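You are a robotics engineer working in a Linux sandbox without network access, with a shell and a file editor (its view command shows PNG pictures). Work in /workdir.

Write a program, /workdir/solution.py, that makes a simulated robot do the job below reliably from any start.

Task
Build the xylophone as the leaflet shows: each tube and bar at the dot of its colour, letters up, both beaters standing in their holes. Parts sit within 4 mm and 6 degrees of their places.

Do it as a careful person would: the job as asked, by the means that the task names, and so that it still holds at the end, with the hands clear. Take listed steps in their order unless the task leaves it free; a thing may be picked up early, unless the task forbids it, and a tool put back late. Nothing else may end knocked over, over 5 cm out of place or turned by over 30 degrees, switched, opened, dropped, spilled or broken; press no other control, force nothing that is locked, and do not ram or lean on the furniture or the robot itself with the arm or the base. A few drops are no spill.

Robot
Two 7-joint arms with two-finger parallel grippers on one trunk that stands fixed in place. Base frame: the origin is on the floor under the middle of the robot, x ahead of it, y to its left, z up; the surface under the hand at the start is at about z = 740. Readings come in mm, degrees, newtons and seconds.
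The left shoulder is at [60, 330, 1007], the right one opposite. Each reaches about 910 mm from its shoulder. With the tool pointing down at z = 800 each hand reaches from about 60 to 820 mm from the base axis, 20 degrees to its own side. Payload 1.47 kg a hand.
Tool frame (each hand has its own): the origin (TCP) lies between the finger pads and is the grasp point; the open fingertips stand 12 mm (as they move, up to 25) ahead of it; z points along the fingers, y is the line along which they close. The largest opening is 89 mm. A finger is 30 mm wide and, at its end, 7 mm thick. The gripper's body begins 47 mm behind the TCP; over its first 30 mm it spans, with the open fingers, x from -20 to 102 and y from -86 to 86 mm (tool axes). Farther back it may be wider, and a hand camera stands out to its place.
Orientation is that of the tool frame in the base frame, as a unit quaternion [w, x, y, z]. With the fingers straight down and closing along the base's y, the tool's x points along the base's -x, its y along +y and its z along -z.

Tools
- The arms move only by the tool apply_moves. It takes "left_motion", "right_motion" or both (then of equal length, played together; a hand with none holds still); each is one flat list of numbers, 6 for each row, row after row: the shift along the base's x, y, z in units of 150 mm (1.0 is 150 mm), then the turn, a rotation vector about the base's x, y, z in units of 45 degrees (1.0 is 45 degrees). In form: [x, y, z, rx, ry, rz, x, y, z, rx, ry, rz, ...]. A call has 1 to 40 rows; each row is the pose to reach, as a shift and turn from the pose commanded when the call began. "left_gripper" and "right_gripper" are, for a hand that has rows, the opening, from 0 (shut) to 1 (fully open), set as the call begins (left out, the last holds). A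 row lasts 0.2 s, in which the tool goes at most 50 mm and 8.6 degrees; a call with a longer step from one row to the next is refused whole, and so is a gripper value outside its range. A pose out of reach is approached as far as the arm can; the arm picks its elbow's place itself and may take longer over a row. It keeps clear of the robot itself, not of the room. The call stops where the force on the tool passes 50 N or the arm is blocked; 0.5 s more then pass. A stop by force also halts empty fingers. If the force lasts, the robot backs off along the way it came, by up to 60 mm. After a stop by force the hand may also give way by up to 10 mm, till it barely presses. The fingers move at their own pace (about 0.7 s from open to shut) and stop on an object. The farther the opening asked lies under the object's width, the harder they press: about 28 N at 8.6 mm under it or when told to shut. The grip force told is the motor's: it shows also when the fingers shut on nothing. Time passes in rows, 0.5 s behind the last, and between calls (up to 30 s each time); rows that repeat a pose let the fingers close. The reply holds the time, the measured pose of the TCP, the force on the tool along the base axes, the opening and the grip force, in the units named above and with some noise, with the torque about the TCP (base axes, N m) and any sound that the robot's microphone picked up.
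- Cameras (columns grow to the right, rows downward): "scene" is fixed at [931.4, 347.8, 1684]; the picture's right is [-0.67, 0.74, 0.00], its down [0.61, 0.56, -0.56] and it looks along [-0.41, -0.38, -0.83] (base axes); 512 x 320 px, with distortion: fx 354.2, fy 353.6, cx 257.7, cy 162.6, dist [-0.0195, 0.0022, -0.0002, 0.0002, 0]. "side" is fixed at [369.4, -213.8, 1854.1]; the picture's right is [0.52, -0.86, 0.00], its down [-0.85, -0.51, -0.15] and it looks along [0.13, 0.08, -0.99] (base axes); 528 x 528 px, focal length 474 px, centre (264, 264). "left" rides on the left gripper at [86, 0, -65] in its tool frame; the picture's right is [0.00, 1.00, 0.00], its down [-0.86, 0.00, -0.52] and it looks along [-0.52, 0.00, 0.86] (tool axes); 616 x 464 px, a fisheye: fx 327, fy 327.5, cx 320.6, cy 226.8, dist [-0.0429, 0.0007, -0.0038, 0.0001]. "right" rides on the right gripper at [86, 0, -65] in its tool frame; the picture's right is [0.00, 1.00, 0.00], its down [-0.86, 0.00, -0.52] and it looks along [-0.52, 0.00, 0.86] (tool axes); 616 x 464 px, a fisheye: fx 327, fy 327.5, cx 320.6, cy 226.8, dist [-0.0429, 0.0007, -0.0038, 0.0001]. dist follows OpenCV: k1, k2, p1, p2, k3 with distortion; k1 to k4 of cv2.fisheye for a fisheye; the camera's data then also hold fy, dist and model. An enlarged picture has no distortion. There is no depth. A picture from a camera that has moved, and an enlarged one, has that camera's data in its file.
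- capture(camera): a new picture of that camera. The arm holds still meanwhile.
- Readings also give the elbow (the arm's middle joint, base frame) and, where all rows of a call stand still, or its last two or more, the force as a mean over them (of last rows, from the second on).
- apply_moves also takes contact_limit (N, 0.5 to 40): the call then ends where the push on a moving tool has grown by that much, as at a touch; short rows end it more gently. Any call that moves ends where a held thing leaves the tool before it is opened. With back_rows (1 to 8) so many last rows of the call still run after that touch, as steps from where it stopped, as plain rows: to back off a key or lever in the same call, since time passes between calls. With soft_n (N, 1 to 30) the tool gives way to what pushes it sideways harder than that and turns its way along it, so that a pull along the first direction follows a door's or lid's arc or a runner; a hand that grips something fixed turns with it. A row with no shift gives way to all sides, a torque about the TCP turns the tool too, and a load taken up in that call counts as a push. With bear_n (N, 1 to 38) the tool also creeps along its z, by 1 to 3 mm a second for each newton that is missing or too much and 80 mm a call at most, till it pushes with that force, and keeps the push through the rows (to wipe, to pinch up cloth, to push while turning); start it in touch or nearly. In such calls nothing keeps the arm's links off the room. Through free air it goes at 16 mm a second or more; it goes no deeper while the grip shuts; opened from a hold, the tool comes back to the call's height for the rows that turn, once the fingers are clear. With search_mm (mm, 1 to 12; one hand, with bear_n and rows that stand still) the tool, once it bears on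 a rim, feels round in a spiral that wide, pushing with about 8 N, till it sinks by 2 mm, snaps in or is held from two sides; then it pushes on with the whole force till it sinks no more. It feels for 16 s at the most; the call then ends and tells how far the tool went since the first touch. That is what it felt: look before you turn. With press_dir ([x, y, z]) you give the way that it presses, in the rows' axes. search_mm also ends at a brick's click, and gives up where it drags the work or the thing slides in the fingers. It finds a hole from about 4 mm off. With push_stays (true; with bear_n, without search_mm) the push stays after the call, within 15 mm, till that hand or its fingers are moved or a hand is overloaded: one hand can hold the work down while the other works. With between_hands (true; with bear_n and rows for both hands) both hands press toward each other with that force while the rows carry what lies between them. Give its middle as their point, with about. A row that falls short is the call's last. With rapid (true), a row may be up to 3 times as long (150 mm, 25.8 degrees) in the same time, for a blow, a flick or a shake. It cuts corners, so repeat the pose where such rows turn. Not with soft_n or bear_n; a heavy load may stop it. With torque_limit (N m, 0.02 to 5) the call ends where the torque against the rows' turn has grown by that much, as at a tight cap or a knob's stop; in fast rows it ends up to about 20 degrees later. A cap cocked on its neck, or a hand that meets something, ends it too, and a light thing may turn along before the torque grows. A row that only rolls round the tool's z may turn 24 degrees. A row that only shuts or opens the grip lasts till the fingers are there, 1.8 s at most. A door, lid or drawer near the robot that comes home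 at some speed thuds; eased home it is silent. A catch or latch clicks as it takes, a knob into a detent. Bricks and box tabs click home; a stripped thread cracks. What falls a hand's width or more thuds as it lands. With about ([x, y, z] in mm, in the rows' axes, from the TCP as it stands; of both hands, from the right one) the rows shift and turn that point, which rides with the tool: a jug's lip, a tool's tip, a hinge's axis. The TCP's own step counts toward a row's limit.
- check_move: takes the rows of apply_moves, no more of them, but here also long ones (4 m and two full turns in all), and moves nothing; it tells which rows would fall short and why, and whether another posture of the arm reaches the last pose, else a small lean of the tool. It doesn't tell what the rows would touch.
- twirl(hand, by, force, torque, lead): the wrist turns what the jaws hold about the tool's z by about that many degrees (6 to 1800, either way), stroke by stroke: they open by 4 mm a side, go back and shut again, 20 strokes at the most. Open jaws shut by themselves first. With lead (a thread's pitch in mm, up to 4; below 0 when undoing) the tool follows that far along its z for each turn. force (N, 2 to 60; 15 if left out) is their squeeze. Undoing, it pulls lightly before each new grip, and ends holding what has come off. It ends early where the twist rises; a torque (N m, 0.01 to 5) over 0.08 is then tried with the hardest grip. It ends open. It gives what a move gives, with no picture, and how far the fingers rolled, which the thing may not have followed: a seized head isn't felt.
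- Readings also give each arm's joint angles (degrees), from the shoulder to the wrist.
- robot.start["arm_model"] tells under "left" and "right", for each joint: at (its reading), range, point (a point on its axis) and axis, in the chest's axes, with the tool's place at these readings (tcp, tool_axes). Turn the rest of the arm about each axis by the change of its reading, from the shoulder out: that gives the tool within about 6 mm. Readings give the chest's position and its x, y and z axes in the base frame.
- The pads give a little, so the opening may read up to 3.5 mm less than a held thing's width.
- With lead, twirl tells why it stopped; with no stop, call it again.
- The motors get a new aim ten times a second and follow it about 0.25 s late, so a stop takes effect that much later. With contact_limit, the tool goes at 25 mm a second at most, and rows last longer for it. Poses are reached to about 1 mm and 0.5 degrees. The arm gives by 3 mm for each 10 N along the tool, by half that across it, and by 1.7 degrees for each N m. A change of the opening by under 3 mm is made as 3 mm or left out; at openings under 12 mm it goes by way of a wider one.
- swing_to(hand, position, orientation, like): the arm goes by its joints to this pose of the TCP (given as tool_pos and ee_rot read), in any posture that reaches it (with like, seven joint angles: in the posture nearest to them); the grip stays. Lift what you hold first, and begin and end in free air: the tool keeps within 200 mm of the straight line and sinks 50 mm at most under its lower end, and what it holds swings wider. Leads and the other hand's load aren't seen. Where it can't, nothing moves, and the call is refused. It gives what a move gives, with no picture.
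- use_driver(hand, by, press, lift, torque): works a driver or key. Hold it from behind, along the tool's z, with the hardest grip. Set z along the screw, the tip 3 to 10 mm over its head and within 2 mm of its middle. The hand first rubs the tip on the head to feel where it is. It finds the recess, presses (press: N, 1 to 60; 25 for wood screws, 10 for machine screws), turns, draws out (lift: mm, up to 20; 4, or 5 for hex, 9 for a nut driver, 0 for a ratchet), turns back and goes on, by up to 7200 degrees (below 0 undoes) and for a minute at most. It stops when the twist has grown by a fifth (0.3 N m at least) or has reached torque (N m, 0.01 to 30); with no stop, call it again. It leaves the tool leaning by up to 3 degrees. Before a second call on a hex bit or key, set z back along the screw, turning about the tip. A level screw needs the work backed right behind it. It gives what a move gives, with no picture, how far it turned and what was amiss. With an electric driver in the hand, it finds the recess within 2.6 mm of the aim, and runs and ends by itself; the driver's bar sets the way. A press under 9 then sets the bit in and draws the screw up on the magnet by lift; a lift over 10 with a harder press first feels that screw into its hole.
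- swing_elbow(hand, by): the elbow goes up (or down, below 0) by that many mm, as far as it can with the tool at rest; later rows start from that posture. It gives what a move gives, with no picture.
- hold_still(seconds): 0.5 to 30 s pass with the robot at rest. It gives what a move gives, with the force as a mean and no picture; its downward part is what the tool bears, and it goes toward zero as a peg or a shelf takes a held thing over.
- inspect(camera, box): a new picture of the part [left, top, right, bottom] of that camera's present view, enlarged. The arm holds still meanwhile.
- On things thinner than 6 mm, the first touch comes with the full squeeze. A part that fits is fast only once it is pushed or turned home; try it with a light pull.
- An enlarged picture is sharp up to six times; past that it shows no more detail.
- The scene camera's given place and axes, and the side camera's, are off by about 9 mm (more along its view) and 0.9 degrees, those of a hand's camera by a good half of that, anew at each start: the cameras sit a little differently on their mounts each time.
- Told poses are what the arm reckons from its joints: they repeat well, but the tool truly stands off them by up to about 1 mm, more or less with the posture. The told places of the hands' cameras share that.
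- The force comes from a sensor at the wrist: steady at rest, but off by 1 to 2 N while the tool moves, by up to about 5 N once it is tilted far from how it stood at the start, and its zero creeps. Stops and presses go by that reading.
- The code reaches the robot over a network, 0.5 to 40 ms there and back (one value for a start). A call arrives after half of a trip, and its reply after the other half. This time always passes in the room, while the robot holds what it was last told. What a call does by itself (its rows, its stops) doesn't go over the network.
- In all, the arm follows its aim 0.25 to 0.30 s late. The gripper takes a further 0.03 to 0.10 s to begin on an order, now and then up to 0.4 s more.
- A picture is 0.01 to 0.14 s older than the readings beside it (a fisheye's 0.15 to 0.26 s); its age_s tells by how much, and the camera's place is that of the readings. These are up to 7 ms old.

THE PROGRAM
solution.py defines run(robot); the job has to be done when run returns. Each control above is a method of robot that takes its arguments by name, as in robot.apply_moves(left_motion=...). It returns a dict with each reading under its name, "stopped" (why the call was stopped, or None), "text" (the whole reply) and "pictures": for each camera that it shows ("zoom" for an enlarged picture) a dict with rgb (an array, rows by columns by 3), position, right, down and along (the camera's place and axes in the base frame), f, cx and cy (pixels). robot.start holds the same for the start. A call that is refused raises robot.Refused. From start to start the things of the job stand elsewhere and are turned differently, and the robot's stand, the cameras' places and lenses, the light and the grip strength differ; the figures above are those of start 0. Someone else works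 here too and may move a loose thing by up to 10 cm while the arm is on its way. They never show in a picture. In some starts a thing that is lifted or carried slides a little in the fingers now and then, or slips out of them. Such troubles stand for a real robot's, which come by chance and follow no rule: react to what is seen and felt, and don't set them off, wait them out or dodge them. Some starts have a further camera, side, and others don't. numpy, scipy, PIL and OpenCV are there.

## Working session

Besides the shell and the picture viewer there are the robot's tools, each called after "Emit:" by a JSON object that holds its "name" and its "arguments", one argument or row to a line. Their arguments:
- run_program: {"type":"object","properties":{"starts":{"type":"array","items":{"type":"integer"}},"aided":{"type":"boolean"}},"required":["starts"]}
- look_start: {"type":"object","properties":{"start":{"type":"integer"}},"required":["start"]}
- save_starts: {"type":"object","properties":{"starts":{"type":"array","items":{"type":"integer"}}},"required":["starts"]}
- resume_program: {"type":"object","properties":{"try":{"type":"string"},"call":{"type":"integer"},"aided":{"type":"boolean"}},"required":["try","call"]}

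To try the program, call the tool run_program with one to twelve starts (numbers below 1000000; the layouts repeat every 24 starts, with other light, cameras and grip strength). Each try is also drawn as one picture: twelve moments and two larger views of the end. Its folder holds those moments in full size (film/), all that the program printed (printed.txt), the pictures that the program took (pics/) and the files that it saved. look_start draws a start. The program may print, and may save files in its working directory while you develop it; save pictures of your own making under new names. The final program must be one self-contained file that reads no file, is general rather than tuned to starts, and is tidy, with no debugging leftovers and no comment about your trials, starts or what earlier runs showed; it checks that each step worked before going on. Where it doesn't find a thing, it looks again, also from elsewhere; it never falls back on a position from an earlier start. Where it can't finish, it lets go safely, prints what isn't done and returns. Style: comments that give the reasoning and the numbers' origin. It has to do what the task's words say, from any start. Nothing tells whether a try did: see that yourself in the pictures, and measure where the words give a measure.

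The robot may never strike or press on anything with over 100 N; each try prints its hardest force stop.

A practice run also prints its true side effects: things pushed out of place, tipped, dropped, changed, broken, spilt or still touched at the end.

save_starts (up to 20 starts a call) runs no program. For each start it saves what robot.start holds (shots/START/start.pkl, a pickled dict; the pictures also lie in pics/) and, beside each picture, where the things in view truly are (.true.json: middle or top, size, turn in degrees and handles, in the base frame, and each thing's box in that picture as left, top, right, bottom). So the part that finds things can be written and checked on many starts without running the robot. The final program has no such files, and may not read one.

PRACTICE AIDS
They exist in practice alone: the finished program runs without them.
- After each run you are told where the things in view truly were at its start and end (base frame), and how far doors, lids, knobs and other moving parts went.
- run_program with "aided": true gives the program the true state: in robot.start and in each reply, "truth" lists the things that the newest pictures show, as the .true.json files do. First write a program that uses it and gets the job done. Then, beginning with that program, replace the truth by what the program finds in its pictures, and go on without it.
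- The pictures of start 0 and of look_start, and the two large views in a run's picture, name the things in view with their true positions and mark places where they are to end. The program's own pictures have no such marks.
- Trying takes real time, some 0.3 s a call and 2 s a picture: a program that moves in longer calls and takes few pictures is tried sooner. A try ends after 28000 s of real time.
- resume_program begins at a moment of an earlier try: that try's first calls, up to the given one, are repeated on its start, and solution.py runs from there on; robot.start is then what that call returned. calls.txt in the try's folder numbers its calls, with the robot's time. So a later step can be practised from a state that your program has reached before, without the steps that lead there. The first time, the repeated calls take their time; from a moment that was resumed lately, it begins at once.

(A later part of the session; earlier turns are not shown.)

Emit:
{"name": "run_program", "arguments": {
  "starts": [106,107,109,110,111,114,115,116,117,118,119,98]
}}

```text
start 106: the program ran to its end; ended at 701 s after 390 calls; force stops 0; side effects: none; picture: runs/024_start106/film.png
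truly, at the start (base frame, mm): xylophone frame middle [653.0, -35.0, 810.0], turned -92.0 degrees; red resonator middle [639.0, 320.0, 788.0], turned -88.0 degrees; red bar middle [581.0, -330.0, 760.0], turned 180.0 degrees; orange resonator middle [486.0, 145.0, 778.0], turned -64.0 degrees; orange bar middle [789.0, -363.0, 753.0], turned -5.0 degrees; yellow resonator middle [642.0, 240.0, 779.0], turned -88.0 degrees; yellow bar middle [465.0, -330.0, 760.0], turned 180.0 degrees; green resonator middle [569.0, 318.0, 774.0], turned -88.0 degrees; green bar middle [639.0, -330.0, 760.0], turned 180.0 degrees; blue resonator middle [588.0, 375.0, 766.0], turned -8.0 degrees; blue bar middle [523.0, -330.0, 760.0], turned 180.0 degrees; purple resonator middle [572.0, 238.0, 766.0], turned -88.0 degrees; purple bar middle [697.0, -330.0, 760.0], turned 180.0 degrees; xylophone beater middle [711.0, 324.0, 838.0], turned -88.0 degrees; xylophone beater middle [711.0, 242.0, 838.0], turned -88.0 degrees; bar board middle [610.0, -330.0, 746.0], turned -90.0 degrees
truly, at the end (base frame, mm): xylophone frame middle [653.0, -35.0, 810.0], turned -92.0 degrees; red resonator middle [658.0, 103.0, 809.0], turned -105.0 degrees; red bar middle [658.0, 104.0, 865.0], turned 88.0 degrees; orange resonator middle [656.0, 57.0, 814.0], turned -52.0 degrees; orange bar middle [655.0, 57.0, 865.0], turned -92.0 degrees; yellow resonator middle [654.0, 10.0, 818.0], turned -92.0 degrees; yellow bar middle [654.0, 11.0, 865.0], turned -92.0 degrees; green resonator middle [653.0, -35.0, 823.0], turned -92.0 degrees; green bar middle [652.0, -36.0, 865.0], turned 88.0 degrees; blue resonator middle [651.0, -81.0, 826.0], turned -29.0 degrees; blue bar middle [651.0, -81.0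, 865.0], turned -92.0 degrees; purple resonator middle [649.0, -127.0, 830.0], turned -4.0 degrees; purple bar middle [650.0, -126.0, 865.0], turned -92.0 degrees; xylophone beater middle [682.0, -184.0, 882.0], turned -120.0 degrees; xylophone beater middle [614.0, -182.0, 883.0], turned -91.0 degrees; recorder foot joint middle [530.0, 480.0, 762.0], turned -90.0 degrees
orange bar: the fingers shut to 0 mm, not 34
The xylophone is built.

start 107: the program ran to its end; ended at 1020 s after 575 calls; force stops 0; side effects: none; picture: runs/024_start107/film.png
truly, at the start (base frame, mm): xylophone frame middle [658.0, 48.0, 810.0], turned 15.0 degrees; red resonator middle [706.0, 429.0, 788.0], turned -92.0 degrees; red bar middle [629.0, -225.0, 760.0], turned -179.0 degrees; orange resonator middle [641.0, 280.0, 778.0], turned -70.0 degrees; orange bar middle [813.0, -256.0, 760.0], turned -13.0 degrees; yellow resonator middle [737.0, 233.0, 774.0], turned -153.0 degrees; yellow bar middle [513.0, -227.0, 760.0], turned -179.0 degrees; green resonator middle [636.0, 431.0, 774.0], turned -92.0 degrees; green bar middle [687.0, -225.0, 760.0], turned -179.0 degrees; blue resonator middle [566.0, 434.0, 771.0], turned -92.0 degrees; blue bar middle [571.0, -226.0, 760.0], turned -179.0 degrees; purple resonator middle [581.0, 247.0, 761.0], turned 105.0 degrees; purple bar middle [745.0, -224.0, 760.0], turned -179.0 degrees; xylophone beater middle [775.0, 426.0, 837.0], turned -92.0 degrees; xylophone beater middle [772.0, 346.0, 837.0], turned -92.0 degrees; bar board middle [658.0, -225.0, 746.0], turned -89.0 degrees
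truly, at the end (base frame, mm): xylophone frame middle [658.0, 48.0, 810.0], turned 15.0 degrees; red resonator middle [525.0, 13.0, 809.0], turned -134.0 degrees; red bar middle [525.0, 13.0, 865.0], turned -165.0 degrees; orange resonator middle [569.0, 24.0, 814.0], turned -84.0 degrees; orange bar middle [570.0, 25.0, 865.0], turned 15.0 degrees; yellow resonator middle [615.0, 37.0, 818.0], turned 175.0 degrees; yellow bar middle [615.0, 36.0, 865.0], turned -165.0 degrees; green resonator middle [658.0, 48.0, 823.0], turned -123.0 degrees; green bar middle [657.0, 48.0, 865.0], turned -165.0 degrees; blue resonator middle [703.0, 60.0, 826.0], turned -162.0 degrees; blue bar middle [704.0, 60.0, 865.0], turned -165.0 degrees; purple resonator middle [747.0, 72.0, 830.0], turned -14.0 degrees; purple bar middle [748.0, 71.0, 865.0], turned 15.0 degrees; xylophone beater middle [809.0, 52.0, 883.0], turned -92.0 degrees; xylophone beater middle [794.0, 120.0, 883.0], turned -92.0 degrees; recorder foot joint middle [580.0, 580.0, 762.0], turned -90.0 degrees
blue tube: the left arm was stopped: stopped in row 4 (left hand): the held thing left the tool
green bar: the right arm was stopped: stopped in row 4 (right hand): the held thing left the tool
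purple bar: it can't be put there as it is held
purple bar: it can't be put there as it is held
purple bar: it doesn't go in
purple bar: the fingers shut to 0 mm, not 32
The xylophone is built.

start 109: the program ran to its end; ended at 684 s after 374 calls; force stops 0; side effects: none; picture: runs/024_start109/film.png
truly, at the start (base frame, mm): xylophone frame middle [679.0, 25.0, 810.0], turned -180.0 degrees; red resonator middle [696.0, 326.0, 788.0], turned -87.0 degrees; red bar middle [646.0, -290.0, 760.0], turned -177.0 degrees; orange resonator middle [560.0, 240.0, 783.0], turned -87.0 degrees; orange bar middle [820.0, -282.0, 760.0], turned -177.0 degrees; yellow resonator middle [734.0, 194.0, 774.0], turned 83.0 degrees; yellow bar middle [530.0, -295.0, 760.0], turned -177.0 degrees; green resonator middle [626.0, 323.0, 774.0], turned -87.0 degrees; green bar middle [707.0, -257.0, 760.0], turned 9.0 degrees; blue resonator middle [609.0, 376.0, 766.0], turned 103.0 degrees; blue bar middle [588.0, -292.0, 760.0], turned -177.0 degrees; purple resonator middle [551.0, 153.0, 761.0], turned 6.0 degrees; purple bar middle [762.0, -284.0, 760.0], turned -177.0 degrees; xylophone beater middle [767.0, 331.0, 838.0], turned -87.0 degrees; xylophone beater middle [769.0, 250.0, 838.0], turned -87.0 degrees; recorder middle joint middle [517.0, 555.0, 760.0], turned -90.0 degrees
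truly, at the end (base frame, mm): xylophone frame middle [679.0, 25.0, 810.0], turned -180.0 degrees; red resonator middle [817.0, 26.0, 809.0], turned -49.0 degrees; red bar middle [818.0, 26.0, 865.0], turned 0.0 degrees; orange resonator middle [770.0, 24.0, 814.0], turned -75.0 degrees; orange bar middle [771.0, 25.0, 865.0], turned -180.0 degrees; yellow resonator middle [725.0, 26.0, 818.0], turned 66.0 degrees; yellow bar middle [725.0, 25.0, 865.0], turned 180.0 degrees; green resonator middle [679.0, 24.0, 823.0], turned -131.0 degrees; green bar middle [679.0, 24.0, 865.0], turned 1.0 degrees; blue resonator middle [633.0, 24.0, 826.0], turned -29.0 degrees; blue bar middle [633.0, 25.0, 865.0], turned -179.0 degrees; purple resonator middle [587.0, 24.0, 830.0], turned 3.0 degrees; purple bar middle [587.0, 25.0, 865.0], turned -180.0 degrees; xylophone beater middle [532.0, -12.0, 882.0], turned -102.0 degrees; xylophone beater middle [531.0, 59.0, 882.0], turned -87.0 degrees; recorder middle joint middle [517.0, 555.0, 760.0], turned -90.0 degrees
The xylophone is built.

start 110: the program ran to its end; ended at 690 s after 383 calls; force stops 0; side effects: none; picture: runs/024_start110/film.png
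truly, at the start (base frame, mm): xylophone frame middle [660.0, 38.0, 810.0], turned -7.0 degrees; red resonator middle [734.0, 480.0, 783.0], turned 96.0 degrees; red bar middle [631.0, -230.0, 760.0], turned 180.0 degrees; orange resonator middle [684.0, 344.0, 783.0], turned -165.0 degrees; orange bar middle [815.0, -157.0, 756.0], turned -174.0 degrees; yellow resonator middle [691.0, 222.0, 774.0], turned -75.0 degrees; yellow bar middle [515.0, -230.0, 760.0], turned 180.0 degrees; green resonator middle [615.0, 425.0, 774.0], turned -90.0 degrees; green bar middle [689.0, -230.0, 760.0], turned 180.0 degrees; blue resonator middle [495.0, 453.0, 766.0], turned 130.0 degrees; blue bar middle [573.0, -230.0, 760.0], turned 180.0 degrees; purple resonator middle [564.0, 230.0, 761.0], turned -21.0 degrees; purple bar middle [747.0, -230.0, 760.0], turned 180.0 degrees; xylophone beater middle [757.0, 427.0, 838.0], turned -90.0 degrees; xylophone beater middle [755.0, 345.0, 837.0], turned -90.0 degrees; recorder middle joint middle [517.0, 655.0, 760.0], turned -90.0 degrees
truly, at the end (base frame, mm): xylophone frame middle [660.0, 38.0, 810.0], turned -7.0 degrees; red resonator middle [522.0, 54.0, 809.0], turned 46.0 degrees; red bar middle [523.0, 55.0, 865.0], turned 173.0 degrees; orange resonator middle [568.0, 49.0, 814.0], turned -82.0 degrees; orange bar middle [567.0, 48.0, 865.0], turned 173.0 degrees; yellow resonator middle [614.0, 43.0, 818.0], turned -96.0 degrees; yellow bar middle [614.0, 43.0, 865.0], turned 174.0 degrees; green resonator middle [660.0, 38.0, 823.0], turned -97.0 degrees; green bar middle [660.0, 39.0, 865.0], turned 173.0 degrees; blue resonator middle [706.0, 33.0, 826.0], turned -177.0 degrees; blue bar middle [706.0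, 33.0, 865.0], turned 173.0 degrees; purple resonator middle [752.0, 28.0, 830.0], turned -85.0 degrees; purple bar middle [751.0, 28.0, 865.0], turned 173.0 degrees; xylophone beater middle [804.0, -15.0, 883.0], turned -51.0 degrees; xylophone beater middle [812.0, 55.0, 883.0], turned -81.0 degrees; recorder foot joint middle [579.0, 580.0, 762.0], turned -90.0 degrees
The xylophone is built.

start 111: the program ran to its end; ended at 668 s after 369 calls; force stops 0; side effects: none; picture: runs/024_start111/film.png
truly, at the start (base frame, mm): xylophone frame middle [639.0, -58.0, 810.0], turned 155.0 degrees; red resonator middle [713.0, 332.0, 783.0], turned -58.0 degrees; red bar middle [641.0, -309.0, 757.0], turned 0.0 degrees; orange resonator middle [545.0, 195.0, 783.0], turned -90.0 degrees; orange bar middle [816.0, -381.0, 760.0], turned 178.0 degrees; yellow resonator middle [586.0, 139.0, 774.0], turned -129.0 degrees; yellow bar middle [526.0, -372.0, 760.0], turned 178.0 degrees; green resonator middle [615.0, 275.0, 774.0], turned -90.0 degrees; green bar middle [700.0, -378.0, 760.0], turned 178.0 degrees; blue resonator middle [525.0, 331.0, 766.0], turned -115.0 degrees; blue bar middle [584.0, -374.0, 760.0], turned 178.0 degrees; purple resonator middle [615.0, 195.0, 766.0], turned -90.0 degrees; purple bar middle [758.0, -379.0, 760.0], turned 178.0 degrees; xylophone beater middle [757.0, 276.0, 838.0], turned -90.0 degrees; xylophone beater middle [755.0, 194.0, 838.0], turned -90.0 degrees; tube board middle [645.0, 235.0, 762.0], turned -90.0 degrees
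truly, at the end (base frame, mm): xylophone frame middle [639.0, -58.0, 810.0], turned 155.0 degrees; red resonator middle [764.0, -116.0, 809.0], turned -70.0 degrees; red bar middle [764.0, -118.0, 865.0], turned -25.0 degrees; orange resonator middle [722.0, -97.0, 814.0], turned -101.0 degrees; orange bar middle [722.0, -97.0, 865.0], turned 154.0 degrees; yellow resonator middle [681.0, -78.0, 818.0], turned -137.0 degrees; yellow bar middle [682.0, -78.0, 865.0], turned 154.0 degrees; green resonator middle [639.0, -58.0, 823.0], turned -115.0 degrees; green bar middle [639.0, -57.0, 865.0], turned 155.0 degrees; blue resonator middle [598.0, -39.0, 826.0], turned -147.0 degrees; blue bar middle [599.0, -38.0, 865.0], turned 155.0 degrees; purple resonator middle [556.0, -18.0, 830.0], turned -115.0 degrees; purple bar middle [557.0, -18.0, 865.0], turned 154.0 degrees; xylophone beater middle [492.0, -27.0, 882.0], turned -116.0 degrees; xylophone beater middle [522.0, 36.0, 883.0], turned -85.0 degrees; recorder middle joint middle [517.0, 505.0, 760.0], turned -90.0 degrees
The xylophone is built.

start 114: the program ran to its end; ended at 660 s after 372 calls; force stops 0; side effects: none; picture: runs/024_start114/film.png
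truly, at the start (base frame, mm): xylophone frame middle [614.0, 30.0, 810.0], turned -86.0 degrees; red resonator middle [566.0, 430.0, 783.0], turned -29.0 degrees; red bar middle [599.0, -279.0, 760.0], turned 180.0 degrees; orange resonator middle [488.0, 184.0, 778.0], turned 64.0 degrees; orange bar middle [773.0, -177.0, 754.0], turned -175.0 degrees; yellow resonator middle [635.0, 295.0, 779.0], turned -90.0 degrees; yellow bar middle [483.0, -279.0, 760.0], turned 180.0 degrees; green resonator middle [565.0, 375.0, 774.0], turned -90.0 degrees; green bar middle [657.0, -279.0, 760.0], turned 180.0 degrees; blue resonator middle [495.0, 375.0, 771.0], turned -90.0 degrees; blue bar middle [541.0, -279.0, 760.0], turned 180.0 degrees; purple resonator middle [565.0, 295.0, 766.0], turned -90.0 degrees; purple bar middle [715.0, -279.0, 760.0], turned 180.0 degrees; xylophone beater middle [705.0, 374.0, 838.0], turned -90.0 degrees; xylophone beater middle [705.0, 295.0, 837.0], turned -90.0 degrees; bar board middle [628.0, -279.0, 746.0], turned -90.0 degrees
truly, at the end (base frame, mm): xylophone frame middle [614.0, 30.0, 810.0], turned -86.0 degrees; red resonator middle [604.0, 168.0, 809.0], turned -56.0 degrees; red bar middle [604.0, 168.0, 865.0], turned 94.0 degrees; orange resonator middle [607.0, 121.0, 814.0], turned 84.0 degrees; orange bar middle [607.0, 122.0, 865.0], turned 95.0 degrees; yellow resonator middle [610.0, 76.0, 818.0], turned -101.0 degrees; yellow bar middle [610.0, 76.0, 865.0], turned 94.0 degrees; green resonator middle [614.0, 30.0, 823.0], turned -116.0 degrees; green bar middle [614.0, 29.0, 865.0], turned 94.0 degrees; blue resonator middle [617.0, -16.0, 826.0], turned -117.0 degrees; blue bar middle [617.0, -16.0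, 865.0], turned 94.0 degrees; purple resonator middle [620.0, -61.0, 830.0], turned 20.0 degrees; purple bar middle [620.0, -62.0, 865.0], turned 95.0 degrees; xylophone beater middle [591.0, -120.0, 883.0], turned -101.0 degrees; xylophone beater middle [660.0, -116.0, 883.0], turned -101.0 degrees; recorder foot joint middle [530.0, 530.0, 762.0], turned -90.0 degrees
The xylophone is built.

start 115: the program ran to its end; ended at 792 s after 398 calls; force stops 0; side effects: none; picture: runs/024_start115/film.png
truly, at the start (base frame, mm): xylophone frame middle [666.0, -5.0, 810.0], turned -13.0 degrees; red resonator middle [660.0, 299.0, 788.0], turned -79.0 degrees; red bar middle [632.0, -322.0, 760.0], turned -177.0 degrees; orange resonator middle [538.0, 194.0, 783.0], turned -79.0 degrees; orange bar middle [805.0, -313.0, 760.0], turned -177.0 degrees; yellow resonator middle [675.0, 221.0, 779.0], turned -79.0 degrees; yellow bar middle [516.0, -329.0, 760.0], turned -177.0 degrees; green resonator middle [744.0, 400.0, 769.0], turned -87.0 degrees; green bar middle [678.0, -213.0, 754.0], turned 180.0 degrees; blue resonator middle [522.0, 273.0, 771.0], turned -79.0 degrees; blue bar middle [574.0, -326.0, 760.0], turned -177.0 degrees; purple resonator middle [606.0, 207.0, 766.0], turned -79.0 degrees; purple bar middle [739.0, -269.0, 759.0], turned -2.0 degrees; xylophone beater middle [728.0, 313.0, 837.0], turned -79.0 degrees; xylophone beater middle [744.0, 234.0, 837.0], turned -79.0 degrees; recorder middle joint middle [517.0, 555.0, 760.0], turned -90.0 degrees
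truly, at the end (base frame, mm): xylophone frame middle [666.0, -5.0, 810.0], turned -13.0 degrees; red resonator middle [532.0, 26.0, 809.0], turned -101.0 degrees; red bar middle [532.0, 25.0, 865.0], turned 167.0 degrees; orange resonator middle [577.0, 15.0, 814.0], turned -123.0 degrees; orange bar middle [577.0, 16.0, 865.0], turned -13.0 degrees; yellow resonator middle [621.0, 5.0, 818.0], turned -73.0 degrees; yellow bar middle [621.0, 5.0, 865.0], turned 167.0 degrees; green resonator middle [666.0, -6.0, 823.0], turned -88.0 degrees; green bar middle [666.0, -5.0, 865.0], turned 166.0 degrees; blue resonator middle [710.0, -15.0, 826.0], turned -18.0 degrees; blue bar middle [712.0, -15.0, 865.0], turned 167.0 degrees; purple resonator middle [756.0, -26.0, 830.0], turned -79.0 degrees; purple bar middle [755.0, -25.0, 865.0], turned -13.0 degrees; xylophone beater middle [817.0, -4.0, 883.0], turned -92.0 degrees; xylophone beater middle [802.0, -74.0, 883.0], turned -92.0 degrees; recorder middle joint middle [517.0, 555.0, 760.0], turned -90.0 degrees
red tube: the left arm was stopped: stopped in row 5 (left hand): the held thing left the tool
The xylophone is built.

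start 116: the program ran to its end; ended at 899 s after 455 calls; force stops 0; side effects: none; picture: runs/024_start116/film.png
truly, at the start (base frame, mm): xylophone frame middle [580.0, -123.0, 810.0], turned 81.0 degrees; red resonator middle [605.0, 279.0, 783.0], turned -24.0 degrees; red bar middle [631.0, -430.0, 760.0], turned 180.0 degrees; orange resonator middle [544.0, 146.0, 783.0], turned -91.0 degrees; orange bar middle [805.0, -430.0, 760.0], turned 180.0 degrees; yellow resonator middle [684.0, 143.0, 779.0], turned -91.0 degrees; yellow bar middle [515.0, -430.0, 760.0], turned 180.0 degrees; green resonator middle [616.0, 224.0, 774.0], turned -91.0 degrees; green bar middle [689.0, -430.0, 760.0], turned 180.0 degrees; blue resonator middle [546.0, 226.0, 771.0], turned -91.0 degrees; blue bar middle [573.0, -430.0, 760.0], turned 180.0 degrees; purple resonator middle [749.0, 46.0, 761.0], turned -44.0 degrees; purple bar middle [747.0, -430.0, 760.0], turned 180.0 degrees; xylophone beater middle [757.0, 223.0, 838.0], turned -91.0 degrees; xylophone beater middle [754.0, 142.0, 838.0], turned -91.0 degrees; tube board middle [645.0, 184.0, 762.0], turned -91.0 degrees
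truly, at the end (base frame, mm): xylophone frame middle [580.0, -123.0, 810.0], turned 81.0 degrees; red resonator middle [561.0, -260.0, 809.0], turned -44.0 degrees; red bar middle [560.0, -260.0, 865.0], turned -98.0 degrees; orange resonator middle [567.0, -215.0, 814.0], turned -85.0 degrees; orange bar middle [566.0, -214.0, 865.0], turned 82.0 degrees; yellow resonator middle [573.0, -168.0, 818.0], turned -99.0 degrees; yellow bar middle [574.0, -169.0, 865.0], turned -99.0 degrees; green resonator middle [581.0, -123.0, 823.0], turned -97.0 degrees; green bar middle [580.0, -122.0, 865.0], turned -99.0 degrees; blue resonator middle [588.0, -78.0, 826.0], turned -112.0 degrees; blue bar middle [587.0, -78.0, 865.0], turned -99.0 degrees; purple resonator middle [594.0, -32.0, 830.0], turned -36.0 degrees; purple bar middle [594.0, -33.0, 865.0], turned -99.0 degrees; xylophone beater middle [638.0, 19.0, 883.0], turned 87.0 degrees; xylophone beater middle [569.0, 25.0, 883.0], turned -99.0 degrees; recorder middle joint middle [517.0, 455.0, 760.0], turned -90.0 degrees
beater 2: it isn't seen in its place
The xylophone is built.

start 117: the program ran to its end; ended at 819 s after 406 calls; force stops 0; side effects: none; picture: runs/024_start117/film.png
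truly, at the start (base frame, mm): xylophone frame middle [571.0, -19.0, 810.0], turned 75.0 degrees; red resonator middle [722.0, 380.0, 783.0], turned -41.0 degrees; red bar middle [581.0, -330.0, 760.0], turned 180.0 degrees; orange resonator middle [495.0, 245.0, 783.0], turned -90.0 degrees; orange bar middle [755.0, -330.0, 760.0], turned 180.0 degrees; yellow resonator middle [635.0, 245.0, 779.0], turned -90.0 degrees; yellow bar middle [465.0, -330.0, 760.0], turned 180.0 degrees; green resonator middle [565.0, 325.0, 774.0], turned -90.0 degrees; green bar middle [639.0, -330.0, 760.0], turned 180.0 degrees; blue resonator middle [495.0, 325.0, 771.0], turned -90.0 degrees; blue bar middle [523.0, -330.0, 760.0], turned 180.0 degrees; purple resonator middle [718.0, 188.0, 761.0], turned -5.0 degrees; purple bar middle [697.0, -330.0, 760.0], turned 180.0 degrees; xylophone beater middle [707.0, 327.0, 838.0], turned -90.0 degrees; xylophone beater middle [705.0, 244.0, 838.0], turned -90.0 degrees; tube board middle [595.0, 285.0, 762.0], turned -90.0 degrees
truly, at the end (base frame, mm): xylophone frame middle [571.0, -19.0, 810.0], turned 75.0 degrees; red resonator middle [536.0, -154.0, 809.0], turned 4.0 degrees; red bar middle [537.0, -152.0, 865.0], turned 76.0 degrees; orange resonator middle [548.0, -108.0, 814.0], turned -105.0 degrees; orange bar middle [547.0, -108.0, 865.0], turned -104.0 degrees; yellow resonator middle [560.0, -64.0, 818.0], turned -105.0 degrees; yellow bar middle [558.0, -64.0, 865.0], turned -105.0 degrees; green resonator middle [570.0, -19.0, 823.0], turned -90.0 degrees; green bar middle [571.0, -19.0, 865.0], turned -105.0 degrees; blue resonator middle [582.0, 25.0, 826.0], turned -90.0 degrees; blue bar middle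 [582.0, 26.0, 865.0], turned -105.0 degrees; purple resonator middle [595.0, 70.0, 830.0], turned 89.0 degrees; purple bar middle [593.0, 70.0, 865.0], turned -105.0 degrees; xylophone beater middle [572.0, 133.0, 883.0], turned -91.0 degrees; xylophone beater middle [643.0, 112.0, 883.0], turned -90.0 degrees; recorder foot joint middle [530.0, 480.0, 762.0], turned -90.0 degrees
The xylophone is built.

start 118: the program ran to its end; ended at 790 s after 423 calls; force stops 0; side effects: none; picture: runs/024_start118/film.png
truly, at the start (base frame, mm): xylophone frame middle [539.0, -102.0, 810.0], turned -87.0 degrees; red resonator middle [715.0, 275.0, 783.0], turned 180.0 degrees; red bar middle [578.0, -409.0, 760.0], turned 176.0 degrees; orange resonator middle [516.0, 129.0, 783.0], turned -87.0 degrees; orange bar middle [751.0, -422.0, 760.0], turned 176.0 degrees; yellow resonator middle [686.0, 22.0, 774.0], turned -147.0 degrees; yellow bar middle [462.0, -401.0, 760.0], turned 176.0 degrees; green resonator middle [581.0, 213.0, 774.0], turned -87.0 degrees; green bar middle [628.0, -370.0, 759.0], turned -6.0 degrees; blue resonator middle [517.0, 266.0, 766.0], turned -107.0 degrees; blue bar middle [520.0, -405.0, 760.0], turned 176.0 degrees; purple resonator middle [586.0, 133.0, 766.0], turned -87.0 degrees; purple bar middle [693.0, -418.0, 760.0], turned 176.0 degrees; xylophone beater middle [722.0, 223.0, 838.0], turned -87.0 degrees; xylophone beater middle [725.0, 141.0, 838.0], turned -87.0 degrees; tube board middle [613.0, 175.0, 762.0], turned -87.0 degrees
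truly, at the end (base frame, mm): xylophone frame middle [539.0, -102.0, 810.0], turned -86.0 degrees; red resonator middle [531.0, 36.0, 809.0], turned 153.0 degrees; red bar middle [531.0, 35.0, 865.0], turned 93.0 degrees; orange resonator middle [534.0, -9.0, 814.0], turned -82.0 degrees; orange bar middle [534.0, -11.0, 865.0], turned -86.0 degrees; yellow resonator middle [536.0, -56.0, 818.0], turned -145.0 degrees; yellow bar middle [537.0, -56.0, 865.0], turned 94.0 degrees; green resonator middle [539.0, -102.0, 823.0], turned -102.0 degrees; green bar middle [539.0, -102.0, 865.0], turned -86.0 degrees; blue resonator middle [543.0, -148.0, 826.0], turned -120.0 degrees; blue bar middle [542.0, -149.0, 865.0], turned 93.0 degrees; purple resonator middle [544.0, -193.0, 830.0], turned 34.0 degrees; purple bar middle [546.0, -194.0, 865.0], turned 94.0 degrees; xylophone beater middle [515.0, -252.0, 883.0], turned -98.0 degrees; xylophone beater middle [585.0, -248.0, 883.0], turned -143.0 degrees; recorder middle joint middle [467.0, 455.0, 760.0], turned -90.0 degrees
green bar: the right arm was stopped: stopped in row 5 (right hand): the held thing left the tool
purple bar: the right arm was stopped: stopped in row 5 (right hand): the held thing left the tool
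The xylophone is built.

start 119: the program ran to its end; ended at 846 s after 488 calls; force stops 0; side effects: none; picture: runs/024_start119/film.png
truly, at the start (base frame, mm): xylophone frame middle [670.0, -29.0, 810.0], turned -180.0 degrees; red resonator middle [685.0, 275.0, 788.0], turned -90.0 degrees; red bar middle [638.0, -357.0, 760.0], turned 176.0 degrees; orange resonator middle [599.0, 117.0, 778.0], turned -122.0 degrees; orange bar middle [829.0, -303.0, 757.0], turned 5.0 degrees; yellow resonator middle [535.0, 91.0, 774.0], turned -158.0 degrees; yellow bar middle [523.0, -350.0, 760.0], turned 176.0 degrees; green resonator middle [515.0, 329.0, 769.0], turned -49.0 degrees; green bar middle [696.0, -361.0, 760.0], turned 176.0 degrees; blue resonator middle [639.0, 331.0, 766.0], turned -79.0 degrees; blue bar middle [581.0, -354.0, 760.0], turned 176.0 degrees; purple resonator middle [732.0, 98.0, 761.0], turned -30.0 degrees; purple bar middle [754.0, -364.0, 760.0], turned 176.0 degrees; xylophone beater middle [755.0, 275.0, 838.0], turned -90.0 degrees; xylophone beater middle [755.0, 195.0, 837.0], turned -90.0 degrees; recorder middle joint middle [517.0, 505.0, 760.0], turned -90.0 degrees
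truly, at the end (base frame, mm): xylophone frame middle [670.0, -29.0, 810.0], turned -180.0 degrees; red resonator middle [809.0, -29.0, 809.0], turned -60.0 degrees; red bar middle [808.0, -29.0, 865.0], turned -180.0 degrees; orange resonator middle [762.0, -29.0, 814.0], turned -45.0 degrees; orange bar middle [761.0, -30.0, 865.0], turned 0.0 degrees; yellow resonator middle [715.0, -29.0, 818.0], turned -150.0 degrees; yellow bar middle [716.0, -29.0, 865.0], turned -180.0 degrees; green resonator middle [670.0, -30.0, 823.0], turned -50.0 degrees; green bar middle [670.0, -30.0, 865.0], turned 179.0 degrees; blue resonator middle [624.0, -30.0, 826.0], turned -89.0 degrees; blue bar middle [624.0, -30.0, 865.0], turned 180.0 degrees; purple resonator middle [579.0, -30.0, 830.0], turned -60.0 degrees; purple bar middle [577.0, -29.0, 865.0], turned -179.0 degrees; xylophone beater middle [524.0, 3.0, 883.0], turned -90.0 degrees; xylophone beater middle [525.0, -66.0, 883.0], turned -105.0 degrees; recorder middle joint middle [517.0, 505.0, 760.0], turned -90.0 degrees
blue bar: the right arm was stopped: stopped in row 5 (right hand): the held thing left the tool
purple bar: the right arm was stopped: stopped in row 5 (right hand): the held thing left the tool
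purple bar: the right arm was stopped: stopped in row 5 (right hand): the held thing left the tool
The xylophone is built.

start 98: the program ran to its end; ended at 670 s after 368 calls; force stops 0; side effects: none; picture: runs/024_start98/film.png
truly, at the start (base frame, mm): xylophone frame middle [654.0, -23.0, 810.0], turned 16.0 degrees; red resonator middle [699.0, 326.0, 788.0], turned -90.0 degrees; red bar middle [641.0, -320.0, 760.0], turned -179.0 degrees; orange resonator middle [572.0, 135.0, 778.0], turned -27.0 degrees; orange bar middle [815.0, -315.0, 760.0], turned -179.0 degrees; yellow resonator middle [699.0, 246.0, 779.0], turned -90.0 degrees; yellow bar middle [525.0, -357.0, 760.0], turned -3.0 degrees; green resonator middle [629.0, 326.0, 774.0], turned -90.0 degrees; green bar middle [699.0, -318.0, 760.0], turned -179.0 degrees; blue resonator middle [501.0, 368.0, 766.0], turned -142.0 degrees; blue bar middle [583.0, -321.0, 760.0], turned -179.0 degrees; purple resonator middle [629.0, 246.0, 766.0], turned -90.0 degrees; purple bar middle [757.0, -317.0, 760.0], turned -179.0 degrees; xylophone beater middle [768.0, 327.0, 838.0], turned -90.0 degrees; xylophone beater middle [769.0, 247.0, 837.0], turned -90.0 degrees; recorder middle joint middle [517.0, 555.0, 760.0], turned -90.0 degrees
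truly, at the end (base frame, mm): xylophone frame middle [654.0, -23.0, 810.0], turned 16.0 degrees; red resonator middle [522.0, -62.0, 809.0], turned -118.0 degrees; red bar middle [522.0, -62.0, 865.0], turned -164.0 degrees; orange resonator middle [566.0, -49.0, 814.0], turned -25.0 degrees; orange bar middle [567.0, -48.0, 865.0], turned 16.0 degrees; yellow resonator middle [611.0, -36.0, 818.0], turned -119.0 degrees; yellow bar middle [610.0, -36.0, 865.0], turned 15.0 degrees; green resonator middle [654.0, -23.0, 823.0], turned -118.0 degrees; green bar middle [654.0, -23.0, 865.0], turned 16.0 degrees; blue resonator middle [699.0, -11.0, 826.0], turned -169.0 degrees; blue bar middle [699.0, -10.0, 865.0], turned -164.0 degrees; purple resonator middle [743.0, 3.0, 830.0], turned -92.0 degrees; purple bar middle [742.0, 3.0, 865.0], turned -164.0 degrees; xylophone beater middle [803.0, -14.0, 883.0], turned -103.0 degrees; xylophone beater middle [787.0, 50.0, 883.0], turned -133.0 degrees; recorder middle joint middle [517.0, 555.0, 760.0], turned -90.0 degrees
The xylophone is built.
```

```bash
cd /workdir; ls; wc -l src/*.py; cat build.py; cat lg.sh
```

```text
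G.pkl
R.npy
base.py
build.py
cal.pkl
cal2.pkl
cam.py
camb.py
dbg.py
dev_tail.py
dz.py
e1.py
e2.py
ed.py
fh.py
geo.py
kin.py
lg.sh
lib.py
mkres.py
moved.py
new.pkl
o1.txt
o2.txt
old.pkl
p1.py
p2.py
p3.py
p4.py
p5.py
pics
res.py
runs
shots
solution.py
src
src_022
src_ctx2
src_ctx3
src_ctx4
src_ctx5
src_ctx6
src_ctx7
src_ctx8
start0
t1.py
t10.py
t11.py
t12.py
t13.py
t14.py
t15.py
t16.py
t17.py
t18.py
t19.py
t2.py
t20.py
t21.py
t22.py
t23.py
t24.py
t25.py
t26.py
t27.py
t28.py
t29.py
t3.py
t30.py
t31.py
t32.py
t33.py
t34.py
t35.py
t36.py
t37.py
t4.py
t5.py
t5a.txt
t5b.txt
t6.py
t7.py
t8.py
t9.py
tools.py
v
x1.py
x2.py
x3.py
   147 src/a_head.py
   251 src/b_view.py
   122 src/c_frame.py
   454 src/d_parts.py
   228 src/e_arm.py
   132 src/f_plan.py
   319 src/g_scene.py
   436 src/h_job.py
  2089 total
import glob,sys
s=''.join(open(f).read() for f in sorted(glob.glob('/workdir/src/[a-y]_*.py')))
if 'final' not in sys.argv: s+=open('/workdir/dev_tail.py').read()
for a in sys.argv[1:]:
    if a.endswith('.py'): s+='\n'+open(a).read()
compile(s,'solution.py','exec'); open('/workdir/solution.py','w').write(s); print(len(s.split('\n')),'lines')
#!/bin/bash
# lg.sh run [pattern] : condensed log
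for d in /workdir/runs/$1; do echo "== $d"; grep -v "^  #" $d/log.txt | grep -v "^ spot\|astray\|^ frame True" | sed 's/np.float64//g' | cut -c1-${2:-150}; done
```

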